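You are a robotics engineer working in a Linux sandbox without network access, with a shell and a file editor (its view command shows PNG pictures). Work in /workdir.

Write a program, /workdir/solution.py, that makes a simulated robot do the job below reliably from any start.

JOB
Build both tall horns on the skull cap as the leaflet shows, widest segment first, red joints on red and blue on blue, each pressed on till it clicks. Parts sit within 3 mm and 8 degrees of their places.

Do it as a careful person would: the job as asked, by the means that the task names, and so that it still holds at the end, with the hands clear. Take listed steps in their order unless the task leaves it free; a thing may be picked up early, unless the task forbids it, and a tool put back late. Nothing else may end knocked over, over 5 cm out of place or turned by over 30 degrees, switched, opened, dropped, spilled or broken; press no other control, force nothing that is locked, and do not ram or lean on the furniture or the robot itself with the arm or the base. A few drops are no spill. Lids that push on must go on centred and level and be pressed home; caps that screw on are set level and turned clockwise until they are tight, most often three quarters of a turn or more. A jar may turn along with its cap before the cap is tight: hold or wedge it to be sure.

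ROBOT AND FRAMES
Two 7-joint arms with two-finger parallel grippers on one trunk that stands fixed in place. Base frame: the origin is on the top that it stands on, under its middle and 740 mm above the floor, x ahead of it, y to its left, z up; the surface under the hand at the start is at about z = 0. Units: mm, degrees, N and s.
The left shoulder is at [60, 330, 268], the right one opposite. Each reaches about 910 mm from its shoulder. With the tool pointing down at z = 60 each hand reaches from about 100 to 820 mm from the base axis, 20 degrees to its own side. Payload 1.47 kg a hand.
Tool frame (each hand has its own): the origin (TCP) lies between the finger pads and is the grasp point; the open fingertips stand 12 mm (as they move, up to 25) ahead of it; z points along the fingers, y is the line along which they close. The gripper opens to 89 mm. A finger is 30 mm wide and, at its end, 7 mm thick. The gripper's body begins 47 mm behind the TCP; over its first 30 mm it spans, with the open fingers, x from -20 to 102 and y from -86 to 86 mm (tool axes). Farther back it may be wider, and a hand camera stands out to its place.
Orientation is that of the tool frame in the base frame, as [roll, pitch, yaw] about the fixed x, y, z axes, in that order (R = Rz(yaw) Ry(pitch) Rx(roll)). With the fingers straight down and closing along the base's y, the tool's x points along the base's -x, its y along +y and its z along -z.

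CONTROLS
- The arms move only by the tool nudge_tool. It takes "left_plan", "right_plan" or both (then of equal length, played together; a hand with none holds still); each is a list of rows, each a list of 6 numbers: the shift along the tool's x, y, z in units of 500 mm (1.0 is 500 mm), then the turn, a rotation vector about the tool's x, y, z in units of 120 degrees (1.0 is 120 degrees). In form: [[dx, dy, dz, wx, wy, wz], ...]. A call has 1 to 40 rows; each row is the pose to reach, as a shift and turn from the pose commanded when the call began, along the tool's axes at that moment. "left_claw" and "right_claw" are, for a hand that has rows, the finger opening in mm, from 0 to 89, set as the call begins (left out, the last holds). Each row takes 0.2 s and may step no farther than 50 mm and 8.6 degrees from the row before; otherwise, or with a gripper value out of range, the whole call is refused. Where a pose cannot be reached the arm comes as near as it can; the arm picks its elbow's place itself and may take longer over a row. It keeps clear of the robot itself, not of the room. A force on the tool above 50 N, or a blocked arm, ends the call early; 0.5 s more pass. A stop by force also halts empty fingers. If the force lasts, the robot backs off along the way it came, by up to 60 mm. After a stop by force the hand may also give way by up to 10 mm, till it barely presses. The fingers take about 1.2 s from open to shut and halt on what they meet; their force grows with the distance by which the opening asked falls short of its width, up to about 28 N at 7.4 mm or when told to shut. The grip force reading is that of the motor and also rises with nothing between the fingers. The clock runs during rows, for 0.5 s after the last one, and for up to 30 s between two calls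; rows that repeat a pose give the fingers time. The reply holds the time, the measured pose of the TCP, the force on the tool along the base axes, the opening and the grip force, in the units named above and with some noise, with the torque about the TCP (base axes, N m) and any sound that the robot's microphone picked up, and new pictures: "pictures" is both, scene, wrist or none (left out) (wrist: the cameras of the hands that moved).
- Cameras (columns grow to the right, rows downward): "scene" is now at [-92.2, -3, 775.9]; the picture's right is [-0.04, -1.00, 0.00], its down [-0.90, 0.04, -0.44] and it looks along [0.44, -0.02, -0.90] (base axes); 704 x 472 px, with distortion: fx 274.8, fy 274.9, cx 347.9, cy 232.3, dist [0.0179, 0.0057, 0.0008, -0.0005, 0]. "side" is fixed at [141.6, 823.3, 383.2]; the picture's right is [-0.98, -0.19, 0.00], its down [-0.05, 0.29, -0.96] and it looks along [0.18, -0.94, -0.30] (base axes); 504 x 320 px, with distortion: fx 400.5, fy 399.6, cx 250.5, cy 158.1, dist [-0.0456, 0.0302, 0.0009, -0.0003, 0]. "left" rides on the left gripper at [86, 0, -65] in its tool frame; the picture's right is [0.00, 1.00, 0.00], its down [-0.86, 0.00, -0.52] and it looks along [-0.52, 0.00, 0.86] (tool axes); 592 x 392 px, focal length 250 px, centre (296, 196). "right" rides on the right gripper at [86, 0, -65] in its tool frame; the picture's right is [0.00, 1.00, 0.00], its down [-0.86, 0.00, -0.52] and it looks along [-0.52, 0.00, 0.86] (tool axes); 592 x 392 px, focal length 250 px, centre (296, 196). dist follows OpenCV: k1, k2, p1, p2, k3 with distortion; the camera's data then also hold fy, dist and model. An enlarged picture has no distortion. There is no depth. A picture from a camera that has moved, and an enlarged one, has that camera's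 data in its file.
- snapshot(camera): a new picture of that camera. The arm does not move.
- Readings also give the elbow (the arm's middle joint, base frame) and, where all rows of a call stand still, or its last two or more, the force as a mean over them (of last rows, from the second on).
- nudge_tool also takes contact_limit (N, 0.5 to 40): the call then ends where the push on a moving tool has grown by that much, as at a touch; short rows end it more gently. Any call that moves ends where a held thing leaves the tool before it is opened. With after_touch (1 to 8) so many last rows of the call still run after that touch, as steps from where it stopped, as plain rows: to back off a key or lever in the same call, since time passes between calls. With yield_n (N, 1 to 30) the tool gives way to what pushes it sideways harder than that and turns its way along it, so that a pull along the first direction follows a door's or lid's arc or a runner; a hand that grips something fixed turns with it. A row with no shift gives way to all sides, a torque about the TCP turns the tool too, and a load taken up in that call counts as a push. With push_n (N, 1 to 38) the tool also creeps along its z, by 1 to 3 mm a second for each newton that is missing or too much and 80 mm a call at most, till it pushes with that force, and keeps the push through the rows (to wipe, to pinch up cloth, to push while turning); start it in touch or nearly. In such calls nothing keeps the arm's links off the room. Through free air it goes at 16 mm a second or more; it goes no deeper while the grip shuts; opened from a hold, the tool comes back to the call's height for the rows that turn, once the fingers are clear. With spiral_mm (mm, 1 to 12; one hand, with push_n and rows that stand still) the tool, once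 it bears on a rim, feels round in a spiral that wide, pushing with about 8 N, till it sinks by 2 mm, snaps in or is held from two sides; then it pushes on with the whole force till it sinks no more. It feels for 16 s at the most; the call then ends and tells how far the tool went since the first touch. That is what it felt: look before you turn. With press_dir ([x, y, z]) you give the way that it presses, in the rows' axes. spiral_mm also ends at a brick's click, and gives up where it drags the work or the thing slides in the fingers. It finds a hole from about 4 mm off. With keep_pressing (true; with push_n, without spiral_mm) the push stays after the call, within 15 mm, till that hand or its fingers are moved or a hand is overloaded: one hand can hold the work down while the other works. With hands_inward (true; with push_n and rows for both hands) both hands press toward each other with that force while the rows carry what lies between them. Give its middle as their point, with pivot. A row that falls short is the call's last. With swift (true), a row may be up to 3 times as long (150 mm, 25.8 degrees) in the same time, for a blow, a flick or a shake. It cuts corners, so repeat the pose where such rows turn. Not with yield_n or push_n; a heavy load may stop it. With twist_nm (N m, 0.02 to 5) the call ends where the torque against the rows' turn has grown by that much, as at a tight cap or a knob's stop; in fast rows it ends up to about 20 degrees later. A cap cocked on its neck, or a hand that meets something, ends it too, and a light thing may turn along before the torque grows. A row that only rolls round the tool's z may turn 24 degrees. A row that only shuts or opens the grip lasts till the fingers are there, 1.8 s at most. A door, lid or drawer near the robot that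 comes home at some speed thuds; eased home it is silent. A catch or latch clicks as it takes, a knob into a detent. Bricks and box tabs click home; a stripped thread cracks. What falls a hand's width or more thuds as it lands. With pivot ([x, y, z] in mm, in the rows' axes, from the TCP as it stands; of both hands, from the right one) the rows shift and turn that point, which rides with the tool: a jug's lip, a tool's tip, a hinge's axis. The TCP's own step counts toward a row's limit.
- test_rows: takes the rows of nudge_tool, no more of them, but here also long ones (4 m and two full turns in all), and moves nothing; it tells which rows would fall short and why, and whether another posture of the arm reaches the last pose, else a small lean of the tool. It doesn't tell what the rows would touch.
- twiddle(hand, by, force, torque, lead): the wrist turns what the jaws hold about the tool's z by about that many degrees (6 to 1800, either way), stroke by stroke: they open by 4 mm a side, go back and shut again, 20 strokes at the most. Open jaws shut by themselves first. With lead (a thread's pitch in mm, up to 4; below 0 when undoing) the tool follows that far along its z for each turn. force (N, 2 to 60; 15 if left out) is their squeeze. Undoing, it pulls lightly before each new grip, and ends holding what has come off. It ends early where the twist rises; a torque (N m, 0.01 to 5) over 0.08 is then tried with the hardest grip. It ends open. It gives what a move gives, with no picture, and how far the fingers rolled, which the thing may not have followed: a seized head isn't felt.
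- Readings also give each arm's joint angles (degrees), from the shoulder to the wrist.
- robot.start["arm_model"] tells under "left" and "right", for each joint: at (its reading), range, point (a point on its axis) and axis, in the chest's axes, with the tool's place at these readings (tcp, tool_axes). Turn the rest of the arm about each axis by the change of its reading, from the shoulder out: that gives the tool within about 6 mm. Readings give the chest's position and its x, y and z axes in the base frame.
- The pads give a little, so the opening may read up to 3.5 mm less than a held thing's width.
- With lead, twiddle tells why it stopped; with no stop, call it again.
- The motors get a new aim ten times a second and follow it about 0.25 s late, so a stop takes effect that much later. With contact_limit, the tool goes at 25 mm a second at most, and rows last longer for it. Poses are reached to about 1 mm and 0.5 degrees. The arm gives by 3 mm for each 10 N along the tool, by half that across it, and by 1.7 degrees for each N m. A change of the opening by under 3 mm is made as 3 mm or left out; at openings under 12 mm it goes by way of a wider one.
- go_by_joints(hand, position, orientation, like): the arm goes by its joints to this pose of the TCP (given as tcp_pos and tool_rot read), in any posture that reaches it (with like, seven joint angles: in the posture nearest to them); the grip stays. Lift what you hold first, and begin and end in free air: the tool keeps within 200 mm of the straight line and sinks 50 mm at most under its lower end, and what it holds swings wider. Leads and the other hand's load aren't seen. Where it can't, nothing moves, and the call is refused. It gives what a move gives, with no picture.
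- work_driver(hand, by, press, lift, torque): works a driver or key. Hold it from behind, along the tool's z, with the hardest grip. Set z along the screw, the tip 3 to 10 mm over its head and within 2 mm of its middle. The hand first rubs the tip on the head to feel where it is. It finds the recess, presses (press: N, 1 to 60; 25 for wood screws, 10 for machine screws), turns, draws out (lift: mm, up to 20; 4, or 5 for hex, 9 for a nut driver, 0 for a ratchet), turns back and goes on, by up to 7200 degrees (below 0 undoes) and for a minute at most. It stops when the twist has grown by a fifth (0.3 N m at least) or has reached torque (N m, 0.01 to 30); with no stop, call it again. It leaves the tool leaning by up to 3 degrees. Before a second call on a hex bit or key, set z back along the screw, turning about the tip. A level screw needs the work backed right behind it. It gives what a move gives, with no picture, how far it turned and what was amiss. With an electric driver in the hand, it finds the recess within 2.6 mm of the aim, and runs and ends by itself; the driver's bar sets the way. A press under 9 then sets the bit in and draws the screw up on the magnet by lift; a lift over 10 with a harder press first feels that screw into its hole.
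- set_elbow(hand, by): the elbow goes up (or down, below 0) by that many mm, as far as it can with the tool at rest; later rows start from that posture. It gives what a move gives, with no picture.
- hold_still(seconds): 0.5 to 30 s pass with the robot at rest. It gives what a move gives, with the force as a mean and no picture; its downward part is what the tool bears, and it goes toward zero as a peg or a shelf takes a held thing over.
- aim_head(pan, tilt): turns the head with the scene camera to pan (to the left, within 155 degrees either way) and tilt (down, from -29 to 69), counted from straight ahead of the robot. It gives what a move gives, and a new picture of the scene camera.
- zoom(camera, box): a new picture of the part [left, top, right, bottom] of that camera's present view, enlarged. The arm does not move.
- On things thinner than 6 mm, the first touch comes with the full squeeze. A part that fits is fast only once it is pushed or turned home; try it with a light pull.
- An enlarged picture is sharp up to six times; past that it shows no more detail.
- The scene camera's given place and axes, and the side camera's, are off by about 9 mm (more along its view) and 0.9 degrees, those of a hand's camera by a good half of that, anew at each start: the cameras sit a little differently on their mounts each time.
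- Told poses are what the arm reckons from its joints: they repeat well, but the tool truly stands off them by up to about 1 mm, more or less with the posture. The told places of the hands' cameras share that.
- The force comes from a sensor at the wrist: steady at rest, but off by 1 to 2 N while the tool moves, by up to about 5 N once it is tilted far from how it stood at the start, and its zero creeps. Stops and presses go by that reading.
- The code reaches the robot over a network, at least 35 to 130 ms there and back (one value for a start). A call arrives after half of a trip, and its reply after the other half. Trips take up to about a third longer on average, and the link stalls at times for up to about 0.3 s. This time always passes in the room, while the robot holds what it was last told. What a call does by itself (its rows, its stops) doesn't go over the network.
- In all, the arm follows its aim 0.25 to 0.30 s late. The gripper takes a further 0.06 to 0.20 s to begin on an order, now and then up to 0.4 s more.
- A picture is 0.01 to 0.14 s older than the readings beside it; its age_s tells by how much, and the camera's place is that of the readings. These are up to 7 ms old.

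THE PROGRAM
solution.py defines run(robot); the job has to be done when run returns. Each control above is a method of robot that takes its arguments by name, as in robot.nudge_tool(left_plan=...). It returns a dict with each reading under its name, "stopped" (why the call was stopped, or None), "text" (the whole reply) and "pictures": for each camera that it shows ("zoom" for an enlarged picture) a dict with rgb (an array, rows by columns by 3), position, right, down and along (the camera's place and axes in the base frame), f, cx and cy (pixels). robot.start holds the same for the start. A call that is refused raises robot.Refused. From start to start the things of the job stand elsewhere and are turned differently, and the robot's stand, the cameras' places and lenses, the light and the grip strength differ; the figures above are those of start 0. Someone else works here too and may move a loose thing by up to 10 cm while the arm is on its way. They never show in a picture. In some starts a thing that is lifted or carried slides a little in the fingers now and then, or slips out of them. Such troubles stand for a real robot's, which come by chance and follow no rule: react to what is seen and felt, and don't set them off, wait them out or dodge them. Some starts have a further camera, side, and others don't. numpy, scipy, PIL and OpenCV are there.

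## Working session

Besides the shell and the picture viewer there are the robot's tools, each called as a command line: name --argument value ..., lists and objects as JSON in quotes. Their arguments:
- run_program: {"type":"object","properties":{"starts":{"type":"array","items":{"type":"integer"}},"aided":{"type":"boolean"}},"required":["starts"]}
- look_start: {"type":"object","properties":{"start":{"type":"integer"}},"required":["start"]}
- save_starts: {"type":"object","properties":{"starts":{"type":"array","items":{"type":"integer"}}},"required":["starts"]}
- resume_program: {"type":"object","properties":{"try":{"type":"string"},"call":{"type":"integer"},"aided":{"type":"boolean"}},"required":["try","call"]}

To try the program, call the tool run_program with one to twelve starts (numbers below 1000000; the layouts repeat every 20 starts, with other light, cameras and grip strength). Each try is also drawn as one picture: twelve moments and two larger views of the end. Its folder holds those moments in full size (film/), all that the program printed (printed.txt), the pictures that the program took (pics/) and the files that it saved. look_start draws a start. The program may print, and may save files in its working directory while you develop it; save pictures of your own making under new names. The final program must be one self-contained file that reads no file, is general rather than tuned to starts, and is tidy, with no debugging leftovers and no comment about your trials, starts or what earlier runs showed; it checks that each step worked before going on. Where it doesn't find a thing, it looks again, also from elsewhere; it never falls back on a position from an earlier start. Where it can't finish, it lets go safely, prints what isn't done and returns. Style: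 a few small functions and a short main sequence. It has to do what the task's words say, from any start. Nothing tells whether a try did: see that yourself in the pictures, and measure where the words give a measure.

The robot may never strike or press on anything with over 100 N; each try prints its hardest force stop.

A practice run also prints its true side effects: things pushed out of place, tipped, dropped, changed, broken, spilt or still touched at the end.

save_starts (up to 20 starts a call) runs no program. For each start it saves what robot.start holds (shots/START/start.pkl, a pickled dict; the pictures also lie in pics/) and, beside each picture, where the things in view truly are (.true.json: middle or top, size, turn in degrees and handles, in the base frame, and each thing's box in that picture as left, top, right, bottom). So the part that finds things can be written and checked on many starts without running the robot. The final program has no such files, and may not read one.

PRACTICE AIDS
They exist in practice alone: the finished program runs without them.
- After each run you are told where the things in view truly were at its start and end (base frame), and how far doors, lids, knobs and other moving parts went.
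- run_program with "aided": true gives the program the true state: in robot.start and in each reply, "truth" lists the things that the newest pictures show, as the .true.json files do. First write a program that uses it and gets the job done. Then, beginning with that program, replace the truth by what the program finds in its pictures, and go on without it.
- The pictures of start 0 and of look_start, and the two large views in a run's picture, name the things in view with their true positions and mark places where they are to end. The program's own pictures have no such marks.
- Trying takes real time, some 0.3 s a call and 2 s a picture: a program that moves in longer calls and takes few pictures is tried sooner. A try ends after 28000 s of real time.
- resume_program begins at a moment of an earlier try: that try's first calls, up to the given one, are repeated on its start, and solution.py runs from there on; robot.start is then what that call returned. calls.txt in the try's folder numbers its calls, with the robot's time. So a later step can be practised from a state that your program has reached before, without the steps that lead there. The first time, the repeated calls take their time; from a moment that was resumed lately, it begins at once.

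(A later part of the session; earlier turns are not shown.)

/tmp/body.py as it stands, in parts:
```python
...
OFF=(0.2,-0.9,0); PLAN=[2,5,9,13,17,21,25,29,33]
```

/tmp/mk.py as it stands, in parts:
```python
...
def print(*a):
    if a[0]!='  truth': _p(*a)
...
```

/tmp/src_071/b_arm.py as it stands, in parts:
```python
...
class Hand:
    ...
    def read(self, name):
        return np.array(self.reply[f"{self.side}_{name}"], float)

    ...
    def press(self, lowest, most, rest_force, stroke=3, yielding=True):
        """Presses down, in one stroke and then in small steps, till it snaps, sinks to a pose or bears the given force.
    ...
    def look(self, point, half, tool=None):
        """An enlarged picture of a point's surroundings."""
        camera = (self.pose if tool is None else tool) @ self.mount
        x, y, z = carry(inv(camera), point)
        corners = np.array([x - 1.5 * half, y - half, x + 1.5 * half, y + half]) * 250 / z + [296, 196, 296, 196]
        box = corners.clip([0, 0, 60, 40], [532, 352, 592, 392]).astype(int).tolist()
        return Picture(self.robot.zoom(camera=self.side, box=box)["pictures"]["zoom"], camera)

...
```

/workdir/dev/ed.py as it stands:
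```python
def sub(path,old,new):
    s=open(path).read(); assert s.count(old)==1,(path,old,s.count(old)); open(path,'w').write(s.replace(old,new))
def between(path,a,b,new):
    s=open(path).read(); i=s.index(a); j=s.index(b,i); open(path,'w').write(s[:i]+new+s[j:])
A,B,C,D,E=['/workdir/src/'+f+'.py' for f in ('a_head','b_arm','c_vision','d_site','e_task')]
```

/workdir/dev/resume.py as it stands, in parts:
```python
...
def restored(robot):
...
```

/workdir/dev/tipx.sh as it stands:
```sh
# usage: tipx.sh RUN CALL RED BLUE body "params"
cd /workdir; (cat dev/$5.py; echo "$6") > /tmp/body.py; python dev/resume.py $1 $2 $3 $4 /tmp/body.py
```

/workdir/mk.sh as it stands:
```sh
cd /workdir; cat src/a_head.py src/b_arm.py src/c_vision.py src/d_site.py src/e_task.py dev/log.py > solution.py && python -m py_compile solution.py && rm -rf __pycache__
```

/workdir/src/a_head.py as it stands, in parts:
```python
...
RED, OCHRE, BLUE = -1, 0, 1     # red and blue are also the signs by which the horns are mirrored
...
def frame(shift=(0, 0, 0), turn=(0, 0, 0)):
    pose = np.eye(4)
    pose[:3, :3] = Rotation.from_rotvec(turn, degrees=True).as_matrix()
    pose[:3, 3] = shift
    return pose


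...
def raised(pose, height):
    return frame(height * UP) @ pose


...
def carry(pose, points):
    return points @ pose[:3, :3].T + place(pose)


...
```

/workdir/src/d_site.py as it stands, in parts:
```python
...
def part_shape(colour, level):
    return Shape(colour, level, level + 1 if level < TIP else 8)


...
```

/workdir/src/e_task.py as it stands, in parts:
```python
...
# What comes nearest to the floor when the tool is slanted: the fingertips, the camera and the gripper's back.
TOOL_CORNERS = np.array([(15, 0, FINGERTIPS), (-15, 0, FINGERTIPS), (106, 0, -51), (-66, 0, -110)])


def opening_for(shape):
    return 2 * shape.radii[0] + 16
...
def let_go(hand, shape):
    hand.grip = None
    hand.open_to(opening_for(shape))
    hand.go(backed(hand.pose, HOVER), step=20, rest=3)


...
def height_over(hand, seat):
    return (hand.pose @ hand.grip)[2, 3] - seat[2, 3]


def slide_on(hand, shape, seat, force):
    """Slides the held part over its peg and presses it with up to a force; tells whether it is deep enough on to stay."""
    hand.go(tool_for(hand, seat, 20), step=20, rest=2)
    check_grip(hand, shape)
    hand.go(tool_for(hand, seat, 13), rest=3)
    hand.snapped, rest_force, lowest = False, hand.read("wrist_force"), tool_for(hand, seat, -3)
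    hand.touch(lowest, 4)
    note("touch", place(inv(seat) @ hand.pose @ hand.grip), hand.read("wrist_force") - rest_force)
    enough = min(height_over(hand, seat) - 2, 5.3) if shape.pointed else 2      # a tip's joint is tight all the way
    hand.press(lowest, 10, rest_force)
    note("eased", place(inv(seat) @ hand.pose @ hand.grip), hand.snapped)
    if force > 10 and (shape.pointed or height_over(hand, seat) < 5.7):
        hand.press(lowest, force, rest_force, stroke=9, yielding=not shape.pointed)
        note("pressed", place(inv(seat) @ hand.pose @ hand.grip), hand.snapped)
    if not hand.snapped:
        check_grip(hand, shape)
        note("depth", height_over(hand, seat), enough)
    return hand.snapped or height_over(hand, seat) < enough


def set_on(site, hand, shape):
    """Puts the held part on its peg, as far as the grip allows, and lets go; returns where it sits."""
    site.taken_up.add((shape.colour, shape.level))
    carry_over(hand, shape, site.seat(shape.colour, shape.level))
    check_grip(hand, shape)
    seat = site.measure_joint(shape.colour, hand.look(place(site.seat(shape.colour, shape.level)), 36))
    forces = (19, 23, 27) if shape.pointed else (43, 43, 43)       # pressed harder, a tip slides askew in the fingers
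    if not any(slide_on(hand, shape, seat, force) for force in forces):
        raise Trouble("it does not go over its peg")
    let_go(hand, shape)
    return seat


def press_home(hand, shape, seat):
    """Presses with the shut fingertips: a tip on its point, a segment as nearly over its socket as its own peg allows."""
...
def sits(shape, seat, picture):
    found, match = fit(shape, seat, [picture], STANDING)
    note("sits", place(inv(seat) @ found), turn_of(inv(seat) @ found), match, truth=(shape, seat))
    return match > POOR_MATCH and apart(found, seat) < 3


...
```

```bash
cd /workdir && python3 - <<'E'
exec(open('/workdir/dev/ed.py').read())
sub(E,'''def slide_on(hand, shape, seat, force):
    """Slides the held part over its peg and presses it with up to a force; tells whether it is deep enough on to stay."""''',
'''def slide_on(hand, shape, seat, light, firm):
    """Eases the held part over its peg with a light force, then presses it; tells whether it is far enough on to stay."""''')
sub(E,"hand.press(lowest, 10, rest_force)","hand.press(lowest, light, rest_force)")
sub(E,'''    if force > 10 and (shape.pointed or height_over(hand, seat) < 5.7):
        hand.press(lowest, force,''','''    if shape.pointed or height_over(hand, seat) < 5.7:
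        hand.press(lowest, firm,''')
sub(E,'''    forces = (19, 23, 27) if shape.pointed else (43, 43, 43)       # pressed harder, a tip slides askew in the fingers
    if not any(slide_on(hand, shape, seat, force) for force in forces):''','''    if not any(slide_on(hand, shape, seat, *forces) for forces in (TIP_FORCES if shape.pointed else SEGMENT_FORCES)):''')
sub(E,'''(106, 0, -51), (-66, 0, -110)])
''','''(106, 0, -51), (-66, 0, -110)])
# The light and the firm push of each go at a peg; pressed harder, a tip slides askew in the fingers.
SEGMENT_FORCES, TIP_FORCES = [(10, 43), (10, 43), (25, 43)], [(10, 19), (10, 23), (10, 27)]
''')
E
cat > dev/tipz.py <<'E'
def run(robot):
    site=restored(robot); hand=site.hands[1]; shape=part_shape(RED,6)
    seat=site.seat(RED,6)@frame((-0.3,-1.1,0)); slid=inv(hand.pose)@raised(seat,13)
    hand.grip=slid if BIASED else slid@inv(frame((0.9,-1.1,-1.5),(-1.5,-0.7,0.1)))
    seat=seat@frame(OFF)
    print(any(slide_on(hand, shape, seat, *forces) for forces in TIP_FORCES))
    let_go(hand,shape)
    for _ in range(2):
        if not hand.snapped: press_home(hand, shape, seat)
    print(hand.snapped,sits(shape, seat, hand.look(carry(seat, shape.top / 2), 42)))
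    print(open('notes.txt').read())
E
sh dev/tipx.sh 071_start314 731 6 6 tipz "OFF=(0,0,0); BIASED=True"
```

```text
(no output)
```

resume_program --try "071_start314" --call 731

```text
start 314: the program ran to its end; ended at 1087 s after 64 calls; force stops 0; side effects: none; picture: runs/075_start314/film.png
truly, at the start (base frame, mm): red-jointed horn segment middle [365.0, 230.0, 27.0], turned -81.0 degrees; red-jointed horn segment middle [274.0, 281.0, 27.0], turned -62.0 degrees; red-jointed horn segment middle [194.0, 164.0, 27.0], turned -71.0 degrees; red-jointed horn segment middle [363.0, 320.0, 26.0], turned -109.0 degrees; red-jointed horn segment middle [195.0, 254.0, 26.0], turned -104.0 degrees; red-jointed horn segment middle [361.0, 144.0, 26.0], turned -64.0 degrees; red-jointed horn tip middle [283.0, 183.0, 36.0], turned -125.0 degrees; blue-jointed horn segment middle [275.0, -300.0, 27.0], turned -67.0 degrees; blue-jointed horn segment middle [361.0, -161.0, 27.0], turned -69.0 degrees; blue-jointed horn segment middle [361.0, -339.0, 27.0], turned -92.0 degrees; blue-jointed horn segment middle [278.0, -210.0, 26.0], turned -104.0 degrees; blue-jointed horn segment middle [366.0, -255.0, 26.0], turned -105.0 degrees; blue-jointed horn segment middle [194.0, -274.0, 26.0], turned -107.0 degrees; blue-jointed horn tip middle [200.0, -181.0, 36.0], turned -94.0 degrees; tall horn leaflet middle [552.0, -79.0, 133.0], turned -88.0 degrees; skull cap middle [260.0, -10.0, 37.0], turned -90.0 degrees
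truly, at the end (base frame, mm): red-jointed horn segment middle [261.0, 35.0, 73.0], turned -89.0 degrees; red-jointed horn segment middle [262.0, 39.0, 100.0], turned -90.0 degrees; red-jointed horn segment middle [264.0, 46.0, 127.0], turned -91.0 degrees; red-jointed horn segment middle [269.0, 57.0, 153.0], turned -89.0 degrees; red-jointed horn segment middle [274.0, 69.0, 180.0], turned -89.0 degrees; red-jointed horn segment middle [281.0, 80.0, 207.0], turned -89.0 degrees; red-jointed horn tip middle [293.0, 87.0, 244.0], turned -92.0 degrees; blue-jointed horn segment middle [261.0, -57.0, 73.0], turned -90.0 degrees; blue-jointed horn segment middle [262.0, -60.0, 100.0], turned -90.0 degrees; blue-jointed horn segment middle [264.0, -68.0, 127.0], turned -90.0 degrees; blue-jointed horn segment middle [269.0, -79.0, 153.0], turned -90.0 degrees; blue-jointed horn segment middle [274.0, -91.0, 180.0], turned -89.0 degrees; blue-jointed horn segment middle [282.0, -101.0, 207.0], turned -89.0 degrees; blue-jointed horn tip middle [201.0, -182.0, 36.0], turned -94.0 degrees; skull cap middle [261.0, -11.0, 37.0], turned -90.0 degrees; tall horn board middle [281.0, -11.0, 5.0], turned -90.0 degrees
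True
True True
[3]   in hand [-0.1  0.2  0. ] [-0.   0.   0.1] 0.56 
[3]   in hand [-0.2  0.3  0.3] [-1.1 -0.4  0.2] 0.58 
[5] touch [-0.1 -0.7  5.5] [-0.3  0.   1.4] 
[10] eased [ 0.4 -0.8  4.6] False 
[13] pressed [ 0.6 -1.7  4.2] False 
[14]   in hand [-0.1  0.1  0. ] [-0. -0.  0.] 0.52 
[14]   in hand [-0.2  0.5  0.5] [-0.2 -0.1  0. ] 0.52 
[14] depth 4.22 3.51 
[16]   in hand [ 0.  -0.1  0. ] [-0. -0.  0.] 0.57 
[16]   in hand [-0.  -0.   0.3] [-1.  -0.4  0.1] 0.58 
[18] touch [-0.5  0.4  5.3] [ 0.3  0.9  1. ] 
[22] eased [-0.  -0.8  4.7] False 
[27] pressed [ 0.4 -1.1  4.4] False 
[28]   in hand [-0.   0.1  0. ] [-0. -0. -0.] 0.51 
[28]   in hand [-0.2  0.6  0.6] [-0.  -0.1 -0. ] 0.52 
[28] depth 4.47 3.34 
[30]   in hand [ 0.  -0.1  0. ] [-0. -0.  0.] 0.55 
[30]   in hand [ 0.  -0.   0.3] [-1.  -0.5  0.1] 0.57 
[32] touch [-0.1 -0.4  5.5] [-0.3 -0.3  0.2] 
[37] eased [ 0.2 -1.   5. ] False 
[45] pressed [ 0.5 -0.9  2. ] False 
[46]   in hand [-0.1  0.1  0. ] [-0. -0. -0.] 0.52 
[46]   in hand [-1.5  3.1  1.5] [-1.1 -0.4  0. ] 0.55 
[46] depth 1.98 3.47 
[60] SNAP between [13.1, 3.1, 23.5] [10.0, 3.8, 24.9]
[61] pressed home [ 0.6 -0.3 -0.2] True 
[64] sits [-0.4  0.2 -0. ] [ 0.  -0.  -6.4] 0.48 

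calls 64 clock 1087.0
```

```bash
cd /workdir && sh mk.sh && rm -rf /tmp/src_076 && cp -r src /tmp/src_076 && python3 -m pyflakes solution.py 2>&1 | head
```

```text
python3.13: No module named pyflakes
```

run_program --starts '[323,324,325,326,327,328,329,330,331,332]'

```text
start 323: the program ran to its end; ended at 1215 s after 844 calls; force stops 0; side effects: none; picture: runs/076_start323/film.png
truly, at the start (base frame, mm): red-jointed horn segment middle [365.0, 230.0, 27.0], turned -81.0 degrees; red-jointed horn segment middle [274.0, 281.0, 27.0], turned -62.0 degrees; red-jointed horn segment middle [194.0, 164.0, 27.0], turned -71.0 degrees; red-jointed horn segment middle [363.0, 319.0, 26.0], turned -109.0 degrees; red-jointed horn segment middle [195.0, 254.0, 26.0], turned -104.0 degrees; red-jointed horn segment middle [361.0, 144.0, 26.0], turned -64.0 degrees; red-jointed horn tip middle [283.0, 183.0, 36.0], turned -125.0 degrees; blue-jointed horn segment middle [275.0, -300.0, 27.0], turned -68.0 degrees; blue-jointed horn segment middle [361.0, -161.0, 27.0], turned -69.0 degrees; blue-jointed horn segment middle [361.0, -339.0, 27.0], turned -92.0 degrees; blue-jointed horn segment middle [278.0, -210.0, 26.0], turned -104.0 degrees; blue-jointed horn segment middle [366.0, -255.0, 26.0], turned -106.0 degrees; blue-jointed horn segment middle [193.0, -274.0, 26.0], turned -107.0 degrees; blue-jointed horn tip middle [200.0, -181.0, 36.0], turned -94.0 degrees; tall horn leaflet middle [535.0, -26.0, 133.0], turned -87.0 degrees; skull cap middle [260.0, -10.0, 37.0], turned -90.0 degrees
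truly, at the end (base frame, mm): red-jointed horn segment middle [261.0, 36.0, 73.0], turned -89.0 degrees; red-jointed horn segment middle [262.0, 39.0, 100.0], turned -89.0 degrees; red-jointed horn segment middle [264.0, 47.0, 127.0], turned -92.0 degrees; red-jointed horn segment middle [269.0, 57.0, 153.0], turned -91.0 degrees; red-jointed horn segment middle [275.0, 70.0, 180.0], turned -91.0 degrees; red-jointed horn segment middle [282.0, 80.0, 207.0], turned -91.0 degrees; red-jointed horn tip middle [294.0, 87.0, 244.0], turned -90.0 degrees; blue-jointed horn segment middle [261.0, -56.0, 73.0], turned -91.0 degrees; blue-jointed horn segment middle [262.0, -60.0, 100.0], turned -92.0 degrees; blue-jointed horn segment middle [264.0, -67.0, 127.0], turned -90.0 degrees; blue-jointed horn segment middle [268.0, -78.0, 153.0], turned -90.0 degrees; blue-jointed horn segment middle [274.0, -90.0, 180.0], turned -90.0 degrees; blue-jointed horn segment middle [281.0, -101.0, 207.0], turned -90.0 degrees; blue-jointed horn tip middle [292.0, -108.0, 244.0], turned -89.0 degrees; bath lid middle [296.0, 500.0, 42.0], turned -90.0 degrees
Every part that was built on has clicked and sits in its place.
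Not done: nothing
calls 844 clock 1214.7

start 324: the program ran to its end; ended at 1409 s after 1006 calls; force stops 0; side effects: none; picture: runs/076_start324/film.png
truly, at the start (base frame, mm): red-jointed horn segment middle [365.0, 230.0, 27.0], turned -81.0 degrees; red-jointed horn segment middle [274.0, 281.0, 27.0], turned -62.0 degrees; red-jointed horn segment middle [194.0, 164.0, 27.0], turned -71.0 degrees; red-jointed horn segment middle [363.0, 320.0, 26.0], turned -109.0 degrees; red-jointed horn segment middle [195.0, 254.0, 26.0], turned -104.0 degrees; red-jointed horn segment middle [361.0, 144.0, 26.0], turned -64.0 degrees; red-jointed horn tip middle [283.0, 183.0, 36.0], turned -125.0 degrees; blue-jointed horn segment middle [275.0, -300.0, 27.0], turned -67.0 degrees; blue-jointed horn segment middle [361.0, -161.0, 27.0], turned -69.0 degrees; blue-jointed horn segment middle [361.0, -339.0, 27.0], turned -92.0 degrees; blue-jointed horn segment middle [278.0, -210.0, 26.0], turned -104.0 degrees; blue-jointed horn segment middle [366.0, -255.0, 26.0], turned -105.0 degrees; blue-jointed horn segment middle [194.0, -274.0, 26.0], turned -107.0 degrees; blue-jointed horn tip middle [200.0, -181.0, 36.0], turned -94.0 degrees; tall horn leaflet middle [546.0, 111.0, 133.0], turned -93.0 degrees; skull cap middle [260.0, -10.0, 37.0], turned -90.0 degrees
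truly, at the end (base frame, mm): red-jointed horn segment middle [261.0, 36.0, 73.0], turned -90.0 degrees; red-jointed horn segment middle [262.0, 40.0, 100.0], turned -92.0 degrees; red-jointed horn segment middle [265.0, 47.0, 127.0], turned -91.0 degrees; red-jointed horn segment middle [269.0, 58.0, 153.0], turned -91.0 degrees; red-jointed horn segment middle [275.0, 70.0, 180.0], turned -91.0 degrees; red-jointed horn segment middle [282.0, 81.0, 207.0], turned -90.0 degrees; red-jointed horn tip middle [293.0, 87.0, 245.0], turned -89.0 degrees; blue-jointed horn segment middle [261.0, -56.0, 73.0], turned -91.0 degrees; blue-jointed horn segment middle [262.0, -59.0, 100.0], turned -93.0 degrees; blue-jointed horn segment middle [264.0, -67.0, 127.0], turned -93.0 degrees; blue-jointed horn segment middle [268.0, -78.0, 153.0], turned -90.0 degrees; blue-jointed horn segment middle [274.0, -90.0, 180.0], turned -90.0 degrees; blue-jointed horn segment middle [281.0, -101.0, 207.0], turned -88.0 degrees; blue-jointed horn tip middle [292.0, -108.0, 244.0], turned -89.0 degrees; bath lid middle [296.0, 500.0, 42.0], turned -90.0 degrees
blue segment 2: it is not where it was seen; beginning anew
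red tip: it slipped out of the fingers; beginning anew
Every part that was built on has clicked and sits in its place.
Not done: nothing
calls 1006 clock 1408.7

start 325: the program ran to its end; ended at 1130 s after 813 calls; force stops 0; side effects: none; picture: runs/076_start325/film.png
truly, at the start (base frame, mm): red-jointed horn segment middle [365.0, 230.0, 27.0], turned -81.0 degrees; red-jointed horn segment middle [274.0, 281.0, 27.0], turned -62.0 degrees; red-jointed horn segment middle [194.0, 164.0, 27.0], turned -71.0 degrees; red-jointed horn segment middle [363.0, 320.0, 26.0], turned -109.0 degrees; red-jointed horn segment middle [195.0, 254.0, 26.0], turned -104.0 degrees; red-jointed horn segment middle [361.0, 144.0, 26.0], turned -64.0 degrees; red-jointed horn tip middle [283.0, 183.0, 36.0], turned -125.0 degrees; blue-jointed horn segment middle [275.0, -300.0, 27.0], turned -67.0 degrees; blue-jointed horn segment middle [361.0, -161.0, 27.0], turned -69.0 degrees; blue-jointed horn segment middle [361.0, -339.0, 27.0], turned -92.0 degrees; blue-jointed horn segment middle [278.0, -210.0, 26.0], turned -104.0 degrees; blue-jointed horn segment middle [366.0, -255.0, 26.0], turned -105.0 degrees; blue-jointed horn segment middle [194.0, -274.0, 26.0], turned -107.0 degrees; blue-jointed horn tip middle [200.0, -181.0, 36.0], turned -94.0 degrees; tall horn leaflet middle [559.0, 46.0, 133.0], turned -90.0 degrees; skull cap middle [260.0, -10.0, 37.0], turned -90.0 degrees
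truly, at the end (base frame, mm): red-jointed horn segment middle [261.0, 36.0, 73.0], turned -91.0 degrees; red-jointed horn segment middle [262.0, 39.0, 100.0], turned -91.0 degrees; red-jointed horn segment middle [265.0, 46.0, 127.0], turned -92.0 degrees; red-jointed horn segment middle [269.0, 57.0, 153.0], turned -91.0 degrees; red-jointed horn segment middle [275.0, 70.0, 180.0], turned -91.0 degrees; red-jointed horn segment middle [282.0, 80.0, 207.0], turned -90.0 degrees; red-jointed horn tip middle [293.0, 87.0, 245.0], turned -91.0 degrees; blue-jointed horn segment middle [261.0, -56.0, 73.0], turned -91.0 degrees; blue-jointed horn segment middle [262.0, -60.0, 100.0], turned -92.0 degrees; blue-jointed horn segment middle [264.0, -67.0, 127.0], turned -91.0 degrees; blue-jointed horn segment middle [268.0, -78.0, 153.0], turned -91.0 degrees; blue-jointed horn segment middle [274.0, -91.0, 180.0], turned -90.0 degrees; blue-jointed horn segment middle [281.0, -102.0, 207.0], turned -91.0 degrees; blue-jointed horn tip middle [291.0, -109.0, 244.0], turned -90.0 degrees; bath lid middle [296.0, 500.0, 42.0], turned -90.0 degrees
red segment 2: it is not where it was seen; beginning anew
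Every part that was built on has clicked and sits in its place.
Not done: nothing
calls 813 clock 1129.7

start 326: the program ran to its end; ended at 1361 s after 941 calls; force stops 0; side effects: none; picture: runs/076_start326/film.png
truly, at the start (base frame, mm): red-jointed horn segment middle [365.0, 230.0, 27.0], turned -81.0 degrees; red-jointed horn segment middle [274.0, 281.0, 27.0], turned -62.0 degrees; red-jointed horn segment middle [194.0, 164.0, 27.0], turned -71.0 degrees; red-jointed horn segment middle [363.0, 320.0, 26.0], turned -109.0 degrees; red-jointed horn segment middle [195.0, 254.0, 26.0], turned -104.0 degrees; red-jointed horn segment middle [361.0, 144.0, 26.0], turned -64.0 degrees; red-jointed horn tip middle [283.0, 183.0, 36.0], turned -125.0 degrees; blue-jointed horn segment middle [275.0, -300.0, 27.0], turned -67.0 degrees; blue-jointed horn segment middle [361.0, -161.0, 27.0], turned -69.0 degrees; blue-jointed horn segment middle [361.0, -339.0, 27.0], turned -92.0 degrees; blue-jointed horn segment middle [278.0, -210.0, 26.0], turned -104.0 degrees; blue-jointed horn segment middle [366.0, -255.0, 26.0], turned -105.0 degrees; blue-jointed horn segment middle [194.0, -274.0, 26.0], turned -107.0 degrees; blue-jointed horn tip middle [200.0, -181.0, 36.0], turned -94.0 degrees; tall horn leaflet middle [540.0, 82.0, 133.0], turned -90.0 degrees; skull cap middle [260.0, -10.0, 37.0], turned -90.0 degrees
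truly, at the end (base frame, mm): red-jointed horn segment middle [261.0, 35.0, 73.0], turned -90.0 degrees; red-jointed horn segment middle [261.0, 39.0, 100.0], turned -88.0 degrees; red-jointed horn segment middle [264.0, 46.0, 127.0], turned -91.0 degrees; red-jointed horn segment middle [268.0, 57.0, 153.0], turned -90.0 degrees; red-jointed horn segment middle [274.0, 69.0, 180.0], turned -89.0 degrees; red-jointed horn segment middle [281.0, 80.0, 207.0], turned -90.0 degrees; red-jointed horn tip middle [292.0, 87.0, 244.0], turned -90.0 degrees; blue-jointed horn segment middle [261.0, -57.0, 73.0], turned -90.0 degrees; blue-jointed horn segment middle [261.0, -60.0, 100.0], turned -91.0 degrees; blue-jointed horn segment middle [264.0, -68.0, 127.0], turned -91.0 degrees; blue-jointed horn segment middle [268.0, -78.0, 153.0], turned -91.0 degrees; blue-jointed horn segment middle [274.0, -91.0, 180.0], turned -91.0 degrees; blue-jointed horn segment middle [281.0, -102.0, 207.0], turned -91.0 degrees; blue-jointed horn tip middle [292.0, -109.0, 244.0], turned -90.0 degrees; bath lid middle [296.0, 500.0, 42.0], turned -90.0 degrees
red segment 1: it is not where it was seen; beginning anew
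red segment 1: the joint is not where it was; beginning anew
Every part that was built on has clicked and sits in its place.
Not done: nothing
calls 941 clock 1360.9

start 327: the program ran to its end; ended at 1119 s after 813 calls; force stops 0; side effects: none; picture: runs/076_start327/film.png
truly, at the start (base frame, mm): red-jointed horn segment middle [415.0, 130.0, 27.0], turned -81.0 degrees; red-jointed horn segment middle [324.0, 181.0, 27.0], turned -62.0 degrees; red-jointed horn segment middle [244.0, 64.0, 27.0], turned -71.0 degrees; red-jointed horn segment middle [413.0, 220.0, 26.0], turned -109.0 degrees; red-jointed horn segment middle [245.0, 154.0, 26.0], turned -104.0 degrees; red-jointed horn segment middle [411.0, 44.0, 26.0], turned -64.0 degrees; red-jointed horn tip middle [333.0, 83.0, 36.0], turned -125.0 degrees; blue-jointed horn segment middle [325.0, -400.0, 27.0], turned -67.0 degrees; blue-jointed horn segment middle [411.0, -261.0, 27.0], turned -69.0 degrees; blue-jointed horn segment middle [411.0, -439.0, 27.0], turned -92.0 degrees; blue-jointed horn segment middle [328.0, -310.0, 26.0], turned -104.0 degrees; blue-jointed horn segment middle [416.0, -355.0, 26.0], turned -105.0 degrees; blue-jointed horn segment middle [244.0, -374.0, 26.0], turned -107.0 degrees; blue-jointed horn tip middle [250.0, -281.0, 36.0], turned -94.0 degrees; skull cap middle [310.0, -110.0, 37.0], turned -90.0 degrees; tall horn leaflet middle [606.0, -103.0, 133.0], turned -93.0 degrees
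truly, at the end (base frame, mm): red-jointed horn segment middle [311.0, -64.0, 73.0], turned -90.0 degrees; red-jointed horn segment middle [312.0, -61.0, 100.0], turned -88.0 degrees; red-jointed horn segment middle [314.0, -53.0, 127.0], turned -89.0 degrees; red-jointed horn segment middle [319.0, -42.0, 153.0], turned -90.0 degrees; red-jointed horn segment middle [324.0, -30.0, 180.0], turned -90.0 degrees; red-jointed horn segment middle [331.0, -19.0, 207.0], turned -90.0 degrees; red-jointed horn tip middle [342.0, -12.0, 244.0], turned -92.0 degrees; blue-jointed horn segment middle [311.0, -156.0, 73.0], turned -89.0 degrees; blue-jointed horn segment middle [312.0, -160.0, 100.0], turned -89.0 degrees; blue-jointed horn segment middle [315.0, -167.0, 127.0], turned -90.0 degrees; blue-jointed horn segment middle [319.0, -178.0, 153.0], turned -90.0 degrees; blue-jointed horn segment middle [325.0, -190.0, 180.0], turned -90.0 degrees; blue-jointed horn segment middle [332.0, -201.0, 207.0], turned -90.0 degrees; blue-jointed horn tip middle [342.0, -208.0, 245.0], turned -90.0 degrees; bath lid middle [346.0, 400.0, 42.0], turned -90.0 degrees; white pellet cup middle [235.0, 410.0, 39.0], turned -90.0 degrees
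Every part that was built on has clicked and sits in its place.
Not done: nothing
calls 813 clock 1119.3

start 328: the program ran to its end; ended at 1069 s after 783 calls; force stops 0; side effects: none; picture: runs/076_start328/film.png
truly, at the start (base frame, mm): red-jointed horn segment middle [415.0, 180.0, 27.0], turned -81.0 degrees; red-jointed horn segment middle [324.0, 231.0, 27.0], turned -62.0 degrees; red-jointed horn segment middle [244.0, 114.0, 27.0], turned -71.0 degrees; red-jointed horn segment middle [413.0, 270.0, 26.0], turned -109.0 degrees; red-jointed horn segment middle [245.0, 204.0, 26.0], turned -104.0 degrees; red-jointed horn segment middle [411.0, 94.0, 26.0], turned -64.0 degrees; red-jointed horn tip middle [333.0, 133.0, 36.0], turned -125.0 degrees; blue-jointed horn segment middle [325.0, -350.0, 27.0], turned -67.0 degrees; blue-jointed horn segment middle [411.0, -211.0, 27.0], turned -69.0 degrees; blue-jointed horn segment middle [411.0, -389.0, 27.0], turned -92.0 degrees; blue-jointed horn segment middle [328.0, -260.0, 26.0], turned -104.0 degrees; blue-jointed horn segment middle [416.0, -305.0, 26.0], turned -105.0 degrees; blue-jointed horn segment middle [244.0, -324.0, 26.0], turned -107.0 degrees; blue-jointed horn tip middle [250.0, -231.0, 36.0], turned -94.0 degrees; tall horn leaflet middle [592.0, 15.0, 133.0], turned -91.0 degrees; skull cap middle [310.0, -60.0, 37.0], turned -90.0 degrees
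truly, at the end (base frame, mm): red-jointed horn segment middle [311.0, -14.0, 73.0], turned -90.0 degrees; red-jointed horn segment middle [312.0, -11.0, 100.0], turned -90.0 degrees; red-jointed horn segment middle [315.0, -3.0, 127.0], turned -90.0 degrees; red-jointed horn segment middle [319.0, 8.0, 153.0], turned -90.0 degrees; red-jointed horn segment middle [325.0, 20.0, 180.0], turned -90.0 degrees; red-jointed horn segment middle [332.0, 31.0, 207.0], turned -90.0 degrees; red-jointed horn tip middle [342.0, 38.0, 244.0], turned -89.0 degrees; blue-jointed horn segment middle [311.0, -106.0, 73.0], turned -91.0 degrees; blue-jointed horn segment middle [312.0, -110.0, 100.0], turned -91.0 degrees; blue-jointed horn segment middle [315.0, -117.0, 127.0], turned -90.0 degrees; blue-jointed horn segment middle [319.0, -128.0, 153.0], turned -90.0 degrees; blue-jointed horn segment middle [325.0, -140.0, 180.0], turned -90.0 degrees; blue-jointed horn segment middle [332.0, -151.0, 207.0], turned -90.0 degrees; blue-jointed horn tip middle [343.0, -158.0, 244.0], turned -91.0 degrees; bath lid middle [346.0, 450.0, 42.0], turned -90.0 degrees; white pellet cup middle [235.0, 460.0, 39.0], turned -90.0 degrees
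Every part that was built on has clicked and sits in its place.
Not done: nothing
calls 783 clock 1069.3

start 329: the program ran to its end; ended at 1169 s after 823 calls; force stops 0; side effects: none; picture: runs/076_start329/film.png
truly, at the start (base frame, mm): red-jointed horn segment middle [365.0, 230.0, 27.0], turned -81.0 degrees; red-jointed horn segment middle [274.0, 281.0, 27.0], turned -62.0 degrees; red-jointed horn segment middle [194.0, 164.0, 27.0], turned -71.0 degrees; red-jointed horn segment middle [363.0, 320.0, 26.0], turned -109.0 degrees; red-jointed horn segment middle [195.0, 254.0, 26.0], turned -104.0 degrees; red-jointed horn segment middle [361.0, 144.0, 26.0], turned -64.0 degrees; red-jointed horn tip middle [283.0, 183.0, 36.0], turned -125.0 degrees; blue-jointed horn segment middle [275.0, -300.0, 27.0], turned -67.0 degrees; blue-jointed horn segment middle [361.0, -161.0, 27.0], turned -69.0 degrees; blue-jointed horn segment middle [361.0, -339.0, 27.0], turned -92.0 degrees; blue-jointed horn segment middle [278.0, -210.0, 26.0], turned -104.0 degrees; blue-jointed horn segment middle [366.0, -255.0, 26.0], turned -105.0 degrees; blue-jointed horn segment middle [194.0, -274.0, 26.0], turned -107.0 degrees; blue-jointed horn tip middle [200.0, -181.0, 36.0], turned -94.0 degrees; tall horn leaflet middle [543.0, 51.0, 133.0], turned -86.0 degrees; skull cap middle [260.0, -10.0, 37.0], turned -90.0 degrees
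truly, at the end (base frame, mm): red-jointed horn segment middle [260.0, 36.0, 73.0], turned -90.0 degrees; red-jointed horn segment middle [261.0, 39.0, 100.0], turned -90.0 degrees; red-jointed horn segment middle [264.0, 47.0, 127.0], turned -89.0 degrees; red-jointed horn segment middle [268.0, 58.0, 153.0], turned -90.0 degrees; red-jointed horn segment middle [274.0, 70.0, 180.0], turned -91.0 degrees; red-jointed horn segment middle [281.0, 81.0, 207.0], turned -90.0 degrees; red-jointed horn tip middle [292.0, 87.0, 244.0], turned -92.0 degrees; blue-jointed horn segment middle [260.0, -56.0, 73.0], turned -90.0 degrees; blue-jointed horn segment middle [261.0, -60.0, 100.0], turned -90.0 degrees; blue-jointed horn segment middle [264.0, -67.0, 127.0], turned -90.0 degrees; blue-jointed horn segment middle [268.0, -78.0, 153.0], turned -90.0 degrees; blue-jointed horn segment middle [274.0, -90.0, 180.0], turned -90.0 degrees; blue-jointed horn segment middle [281.0, -101.0, 207.0], turned -90.0 degrees; blue-jointed horn tip middle [291.0, -108.0, 244.0], turned -89.0 degrees; bath lid middle [296.0, 500.0, 42.0], turned -90.0 degrees
Every part that was built on has clicked and sits in its place.
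Not done: nothing
calls 823 clock 1168.5

start 330: the program ran to its end; ended at 1163 s after 835 calls; force stops 0; side effects: none; picture: runs/076_start330/film.png
truly, at the start (base frame, mm): red-jointed horn segment middle [365.0, 230.0, 27.0], turned -81.0 degrees; red-jointed horn segment middle [274.0, 281.0, 27.0], turned -62.0 degrees; red-jointed horn segment middle [194.0, 164.0, 27.0], turned -71.0 degrees; red-jointed horn segment middle [363.0, 319.0, 26.0], turned -109.0 degrees; red-jointed horn segment middle [195.0, 254.0, 26.0], turned -104.0 degrees; red-jointed horn segment middle [361.0, 144.0, 26.0], turned -64.0 degrees; red-jointed horn tip middle [283.0, 183.0, 36.0], turned -125.0 degrees; blue-jointed horn segment middle [275.0, -300.0, 27.0], turned -68.0 degrees; blue-jointed horn segment middle [361.0, -161.0, 27.0], turned -69.0 degrees; blue-jointed horn segment middle [361.0, -339.0, 27.0], turned -92.0 degrees; blue-jointed horn segment middle [278.0, -210.0, 26.0], turned -104.0 degrees; blue-jointed horn segment middle [366.0, -255.0, 26.0], turned -106.0 degrees; blue-jointed horn segment middle [193.0, -274.0, 26.0], turned -107.0 degrees; blue-jointed horn tip middle [200.0, -181.0, 36.0], turned -94.0 degrees; tall horn leaflet middle [536.0, -78.0, 133.0], turned -89.0 degrees; skull cap middle [260.0, -10.0, 37.0], turned -90.0 degrees
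truly, at the end (base frame, mm): red-jointed horn segment middle [260.0, 36.0, 73.0], turned -90.0 degrees; red-jointed horn segment middle [261.0, 39.0, 100.0], turned -89.0 degrees; red-jointed horn segment middle [264.0, 46.0, 127.0], turned -90.0 degrees; red-jointed horn segment middle [268.0, 57.0, 153.0], turned -90.0 degrees; red-jointed horn segment middle [274.0, 70.0, 180.0], turned -90.0 degrees; red-jointed horn segment middle [281.0, 80.0, 207.0], turned -90.0 degrees; red-jointed horn tip middle [292.0, 88.0, 244.0], turned -91.0 degrees; blue-jointed horn segment middle [260.0, -57.0, 73.0], turned -91.0 degrees; blue-jointed horn segment middle [261.0, -60.0, 100.0], turned -91.0 degrees; blue-jointed horn segment middle [264.0, -67.0, 127.0], turned -90.0 degrees; blue-jointed horn segment middle [268.0, -78.0, 153.0], turned -91.0 degrees; blue-jointed horn segment middle [274.0, -91.0, 180.0], turned -89.0 degrees; blue-jointed horn segment middle [281.0, -101.0, 207.0], turned -88.0 degrees; blue-jointed horn tip middle [292.0, -108.0, 244.0], turned -88.0 degrees; bath lid middle [296.0, 500.0, 42.0], turned -90.0 degrees
Every part that was built on has clicked and sits in its place.
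Not done: nothing
calls 835 clock 1162.8

start 331: the program ran to its end; ended at 1162 s after 854 calls; force stops 0; side effects: none; picture: runs/076_start331/film.png
truly, at the start (base frame, mm): red-jointed horn segment middle [365.0, 230.0, 27.0], turned -81.0 degrees; red-jointed horn segment middle [274.0, 281.0, 27.0], turned -62.0 degrees; red-jointed horn segment middle [194.0, 164.0, 27.0], turned -71.0 degrees; red-jointed horn segment middle [363.0, 320.0, 26.0], turned -109.0 degrees; red-jointed horn segment middle [195.0, 254.0, 26.0], turned -104.0 degrees; red-jointed horn segment middle [361.0, 144.0, 26.0], turned -64.0 degrees; red-jointed horn tip middle [283.0, 183.0, 36.0], turned -125.0 degrees; blue-jointed horn segment middle [275.0, -300.0, 27.0], turned -67.0 degrees; blue-jointed horn segment middle [361.0, -161.0, 27.0], turned -69.0 degrees; blue-jointed horn segment middle [361.0, -339.0, 27.0], turned -92.0 degrees; blue-jointed horn segment middle [278.0, -210.0, 26.0], turned -104.0 degrees; blue-jointed horn segment middle [366.0, -255.0, 26.0], turned -105.0 degrees; blue-jointed horn segment middle [194.0, -274.0, 26.0], turned -107.0 degrees; blue-jointed horn tip middle [200.0, -181.0, 36.0], turned -94.0 degrees; tall horn leaflet middle [528.0, -86.0, 133.0], turned -90.0 degrees; skull cap middle [260.0, -10.0, 37.0], turned -90.0 degrees
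truly, at the end (base frame, mm): red-jointed horn segment middle [260.0, 35.0, 73.0], turned -87.0 degrees; red-jointed horn segment middle [261.0, 39.0, 100.0], turned -89.0 degrees; red-jointed horn segment middle [264.0, 46.0, 127.0], turned -90.0 degrees; red-jointed horn segment middle [268.0, 57.0, 153.0], turned -90.0 degrees; red-jointed horn segment middle [273.0, 70.0, 180.0], turned -89.0 degrees; red-jointed horn segment middle [280.0, 80.0, 207.0], turned -89.0 degrees; red-jointed horn tip middle [291.0, 88.0, 244.0], turned -91.0 degrees; blue-jointed horn segment middle [260.0, -57.0, 73.0], turned -90.0 degrees; blue-jointed horn segment middle [261.0, -60.0, 100.0], turned -90.0 degrees; blue-jointed horn segment middle [264.0, -67.0, 127.0], turned -90.0 degrees; blue-jointed horn segment middle [268.0, -78.0, 153.0], turned -89.0 degrees; blue-jointed horn segment middle [274.0, -91.0, 180.0], turned -90.0 degrees; blue-jointed horn segment middle [281.0, -101.0, 207.0], turned -89.0 degrees; blue-jointed horn tip middle [292.0, -108.0, 244.0], turned -90.0 degrees; bath lid middle [296.0, 500.0, 42.0], turned -90.0 degrees
blue segment 4: it is not where it was seen; beginning anew
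Every part that was built on has clicked and sits in its place.
Not done: nothing
calls 854 clock 1161.5

start 332: the program ran to its end; ended at 1130 s after 808 calls; force stops 0; side effects: none; picture: runs/076_start332/film.png
truly, at the start (base frame, mm): red-jointed horn segment middle [365.0, 230.0, 27.0], turned -81.0 degrees; red-jointed horn segment middle [274.0, 281.0, 27.0], turned -62.0 degrees; red-jointed horn segment middle [194.0, 164.0, 27.0], turned -71.0 degrees; red-jointed horn segment middle [363.0, 320.0, 26.0], turned -109.0 degrees; red-jointed horn segment middle [195.0, 254.0, 26.0], turned -104.0 degrees; red-jointed horn segment middle [361.0, 144.0, 26.0], turned -64.0 degrees; red-jointed horn tip middle [283.0, 183.0, 36.0], turned -125.0 degrees; blue-jointed horn segment middle [275.0, -300.0, 27.0], turned -67.0 degrees; blue-jointed horn segment middle [361.0, -161.0, 27.0], turned -69.0 degrees; blue-jointed horn segment middle [361.0, -339.0, 27.0], turned -92.0 degrees; blue-jointed horn segment middle [278.0, -210.0, 26.0], turned -104.0 degrees; blue-jointed horn segment middle [366.0, -255.0, 26.0], turned -105.0 degrees; blue-jointed horn segment middle [194.0, -274.0, 26.0], turned -107.0 degrees; blue-jointed horn tip middle [200.0, -181.0, 36.0], turned -94.0 degrees; tall horn leaflet middle [536.0, 8.0, 133.0], turned -87.0 degrees; skull cap middle [260.0, -10.0, 37.0], turned -90.0 degrees
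truly, at the end (base frame, mm): red-jointed horn segment middle [261.0, 36.0, 73.0], turned -90.0 degrees; red-jointed horn segment middle [261.0, 39.0, 100.0], turned -90.0 degrees; red-jointed horn segment middle [264.0, 46.0, 127.0], turned -89.0 degrees; red-jointed horn segment middle [268.0, 57.0, 153.0], turned -90.0 degrees; red-jointed horn segment middle [274.0, 70.0, 180.0], turned -90.0 degrees; red-jointed horn segment middle [281.0, 81.0, 207.0], turned -90.0 degrees; red-jointed horn tip middle [292.0, 87.0, 244.0], turned -90.0 degrees; blue-jointed horn segment middle [261.0, -56.0, 73.0], turned -91.0 degrees; blue-jointed horn segment middle [261.0, -60.0, 100.0], turned -92.0 degrees; blue-jointed horn segment middle [264.0, -67.0, 127.0], turned -90.0 degrees; blue-jointed horn segment middle [268.0, -78.0, 153.0], turned -90.0 degrees; blue-jointed horn segment middle [274.0, -91.0, 180.0], turned -89.0 degrees; blue-jointed horn segment middle [281.0, -101.0, 207.0], turned -90.0 degrees; blue-jointed horn tip middle [292.0, -108.0, 244.0], turned -90.0 degrees; bath lid middle [296.0, 500.0, 42.0], turned -90.0 degrees
Every part that was built on has clicked and sits in its place.
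Not done: nothing
calls 808 clock 1130.4
```

```bash
cd /workdir; grep -B100 "PART 0 1" runs/076_start326/notes.txt | grep -v "in hand" | cut -c1-150; echo; awk '/PART 6 -1/{p=1} /PART 6 1/{p=0} p' runs/076_start324/notes.txt | grep -v "in hand" | cut -c1-150; for d in runs/076*; do echo $d $(grep -E "joint \[" $d/notes.txt | awk '{print $NF}' | tr '\n' ' '); done
```

```text
[9] sighted 1.51 
[16] sighted 2.93 
[21] sighted 1.52 
[21] head off [-7.4  6.5  0. ] 
[63] calibrated [-2.1  0.1 -8.6  0.1 -0.1 -0.3 -0.5  3.3 -1.  -0.1] 14 13 1.32 
[105] calibrated [ 1.  -1.1  2.5  0.4  0.2  0.1  0.3  0.   0.2  0. ] 14 12 1.14 
[110] sighted 1.41 
[110] head off [ 0.6 -3.4  0. ] 
[110] cap [260.3  -9.6  55.2] 0.06 
[110] PART 0 -1 
[116] locate [ 365.4  231.5   36.2] [ 364.8  230.6    8.8] 99.41 [ 0.1 -9. ] 0.65 [ 25.4] 
[116] way left (0, 0, 1) [ 260.2   36.4   55.2] [   0. -180.] 
[120] pick left high [ 364.9  230.3    8.6] 97.52 [  0.2 -10.1] 0.65 0.67 
[122] pick left close [ 364.8  230.3    8.6] 97.38 [  0.2 -11.7] 0.37 0.07 
[122] TROUBLE it is not where it was seen 
[127] sighted 1.51 
[133] top [ 0.1  0.2 -0.1] [ 0.   0.1 -9.7] 0.51 
[139] top [ 0.4 -0.4 -0.2] [ 0.   0.  -0.2] 0.71 
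[139] follow [-0.3 -0.2  0. ] -0.16 
[149] locate [ 336.   238.8   36.2] [ 335.9  237.5    8.8] 100.33 [   0.   141.1] 0.60 [ 26.5] 
[149] way left (16, 0, -1) [ 260.1   36.2   55.2] [   0. -180.] 
[155] pick left high [ 335.7  237.4    8.9] 100.26 [   0.   108.5] 0.68 0.69 
[157] pick left close [ 335.8  237.6    9.1] 100.84 [   0.   120.8] 0.47 0.68 
[160] pick left between the fingers [ 335.8  237.7    9. ] 100.68 [  0.1  40.4] 0.51 0.66 
[168] joint [ 1.6  0.1  0. ] [-0.   0.   0.3] 0.27 
[168] TROUBLE the joint is not where it was 
[175] set down [ 349.2  250.1    8.8] [  0.1  66.5] [ 0.  -0.6  0.9] 
[181] sighted 1.51 
[187] top [ 0.2  0.  -0.1] [ 0.  -0.   3.6] 0.57 
[193] top [ 0.2 -0.5 -0.3] [-0.  -0.   0.4] 0.70 
[193] follow [-0.   0.1  0. ] -0.18 
[205] locate [ 351.2  249.1   36.2] [ 349.4  249.5    8.7] 27.32 [  0.1 -48.4] 0.64 [ 21.9] 
[205] way left (16, 270, -1) [ 260.2   36.4   55.2] [   0. -180.] 
[209] pick left high [ 349.2  249.4    8.7] 29.18 [  0.1 -41. ] 0.72 0.72 
[211] pick left close [ 349.1  249.4    8.6] 28.93 [  0.1 -23.8] 0.64 0.62 
[214] pick left between the fingers [ 349.1  249.3    8.3] 28.86 [  0.1 -39.9] 0.60 0.65 
[227] joint [-0.2  0.1 -0. ] [ 0.  -0.   0.2] 0.59 
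[231] touch [ 0. -0.  2.] [ 0.2  0.4  1. ] 
[233] eased [ 0.2 -0.2  2.1] False 
[234] SNAP between [0.5, 0.1, 1.6] [-5.8, 8.6, 23.8]
[235] pressed [ 0.3 -0.1 -0.6] True 
[238] sits [-0.1 -0.3  0. ] [-0.  -0.  -6.9] 0.47 
[238] PART 0 1 

[697] PART 6 -1 
[712] locate [ 280.1  181.3   35.9] [ 278.8  185.     9. ] 55.30 [  0.1  93.6] 0.60 [ 43.2] 
[712] way left (0, 0, 1) [ 286.4   86.7  216.9] [   0. -180.] 
[718] pick left high [ 279.   185.2    9.1] 55.02 [  0.1  93.8] 0.63 0.64 
[720] pick left close [ 278.8  185.2    9.3] 55.06 [  0.   93.8] 0.60 0.65 
[723] pick left between the fingers [ 278.7  185.2    9.5] 55.17 [   0.  118.] 0.63 0.68 
[729] EVENT ['heard: thud', 'stopped (left hand): the held thing left the tool; the commanded pose is now the measured one']
[729] TROUBLE it slipped out of the fingers 
[737] sighted 0.43 
[743] top [ 0.3  2.  -0.2] [-0.  -0.  -0.9] 0.60 
[753] top [-1.7 -0.2  0.2] [ 0.   0.1 -9.5] 0.48 
[753] follow [ 0.9  0.4  0. ] -0.24 
[762] on peg? [-0.3  0.8  3.9] 0.27 
[771] locate [ 319.6  163.4   35.9] [ 354.8  163.6   20.1] 93.68 [ 118.5  123.3] 0.47 [ 31.7] 
[777] way right (87, 180) [ 309.9 -268.9   13.2] [  24.9  123.3] 
[785] pick right high [ 352.7  164.9   20. ] 93.85 [ 118.5  123.3] 0.61 0.61 
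[787] pick right close [ 352.6  164.9   20. ] 93.93 [ 118.5  123.3] 0.58 0.57 
[790] pick right between the fingers [ 352.8  164.8   19.9] 93.92 [ 118.6  123.3] 0.51 0.46 
[807] set down [ 309.9 -268.    19.1] [  24.9  123.6] [-0.5  0.5  1.3] 
[825] locate [ 198.2 -181.4   35.9] [ 198.  -180.     8.9] -116.90 [   0.   126.9] 0.41 [ 56.1] 
[840] locate [ 198.1 -181.3   35.9] [ 197.4 -179.3    8.9] -68.00 [   0.   146.2] 0.44 [ 55.4] 
[847] locate [ 301.6 -235.9   35.9] [ 311.8 -262.9   21.3] 164.62 [ 73.  -83.6] 0.48 [ 25.1] 
[850] way left (72, 180) [ 306.5  244.3    8.9] [   0. -180.] 
[859] pick left high [ 311.4 -262.8   21.3] 165.40 [ 73.  -83.6] 0.65 0.65 
[861] pick left close [ 311.3 -262.6   21.3] 165.32 [ 73.  -83.6] 0.54 0.64 
[864] pick left between the fingers [ 311.3 -262.6   21.1] 165.27 [ 73.  -83.6] 0.50 0.52 
[879] set down [ 306.2  244.6   13.7] [   0.1 -139.1] [ 0.   0.1  1.2] 
[896] locate [ 306.1  248.    35.9] [ 307.   245.9    9.1] 114.91 [  0.  -54.4] 0.66 [ 40.7] 
[896] way left (0, 0, -1) [ 287.7   87.   216.9] [   0. -180.] 
[903] pick left high [ 306.8  246.2    9.1] 115.20 [  0.   97.6] 0.66 0.66 
[905] pick left close [ 307.   246.     9.1] 114.50 [  0.1 -71.1] 0.55 0.68 
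[908] pick left between the fingers [ 307.1  246.     9.3] 114.86 [  0.2 -78. ] 0.56 0.53 
[916] joint [ 0.1 -0.3 -0. ] [ 0. -0. -0.] 0.62 
[920] touch [-0.2 -0.5 10.7] [-0.2 -0.1  0.6] 
[927] eased [ 1.4 -2.1  8. ] False 
[929] SNAP between [-1.6, 1.6, 15.9] [2.7, 4.6, 14.3]
[930] pressed [ 0.9 -1.8  4. ] True 
[933] sits [-0.8  0.7  0. ] [ 0.  -0.  -2.2] 0.43 
runs/076_start323 0.56 0.58 0.73 0.62 0.62 0.57 0.61 0.54 0.71 0.73 0.58 0.57 0.75 0.74
runs/076_start324 0.70 0.60 0.66 0.70 0.66 0.73 0.61 0.57 0.56 0.73 0.56 0.59 0.62 0.61
runs/076_start325 0.68 0.55 0.68 0.57 0.71 0.59 0.59 0.56 0.73 0.67 0.61 0.65 0.77 0.73
runs/076_start326 0.27 0.59 0.53 0.59 0.61 0.60 0.76 0.60 0.58 0.67 0.73 0.57 0.64 0.61 0.62
runs/076_start327 0.72 0.74 0.73 0.63 0.73 0.69 0.76 0.60 0.58 0.59 0.61 0.59 0.64 0.57
runs/076_start328 0.71 0.54 0.72 0.57 0.62 0.65 0.69 0.62 0.72 0.59 0.59 0.60 0.60 0.72
runs/076_start329 0.56 0.61 0.38 0.60 0.67 0.77 0.80 0.60 0.61 0.75 0.63 0.62 0.78 0.75
runs/076_start330 0.72 0.59 0.66 0.67 0.63 0.75 0.78 0.61 0.71 0.72 0.57 0.62 0.75 0.70
runs/076_start331 0.56 0.60 0.61 0.57 0.72 0.60 0.76 0.64 0.69 0.73 0.59 0.62 0.63 0.74
runs/076_start332 0.66 0.57 0.70 0.53 0.73 0.56 0.79 0.54 0.75 0.67 0.61 0.62 0.74 0.59
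```

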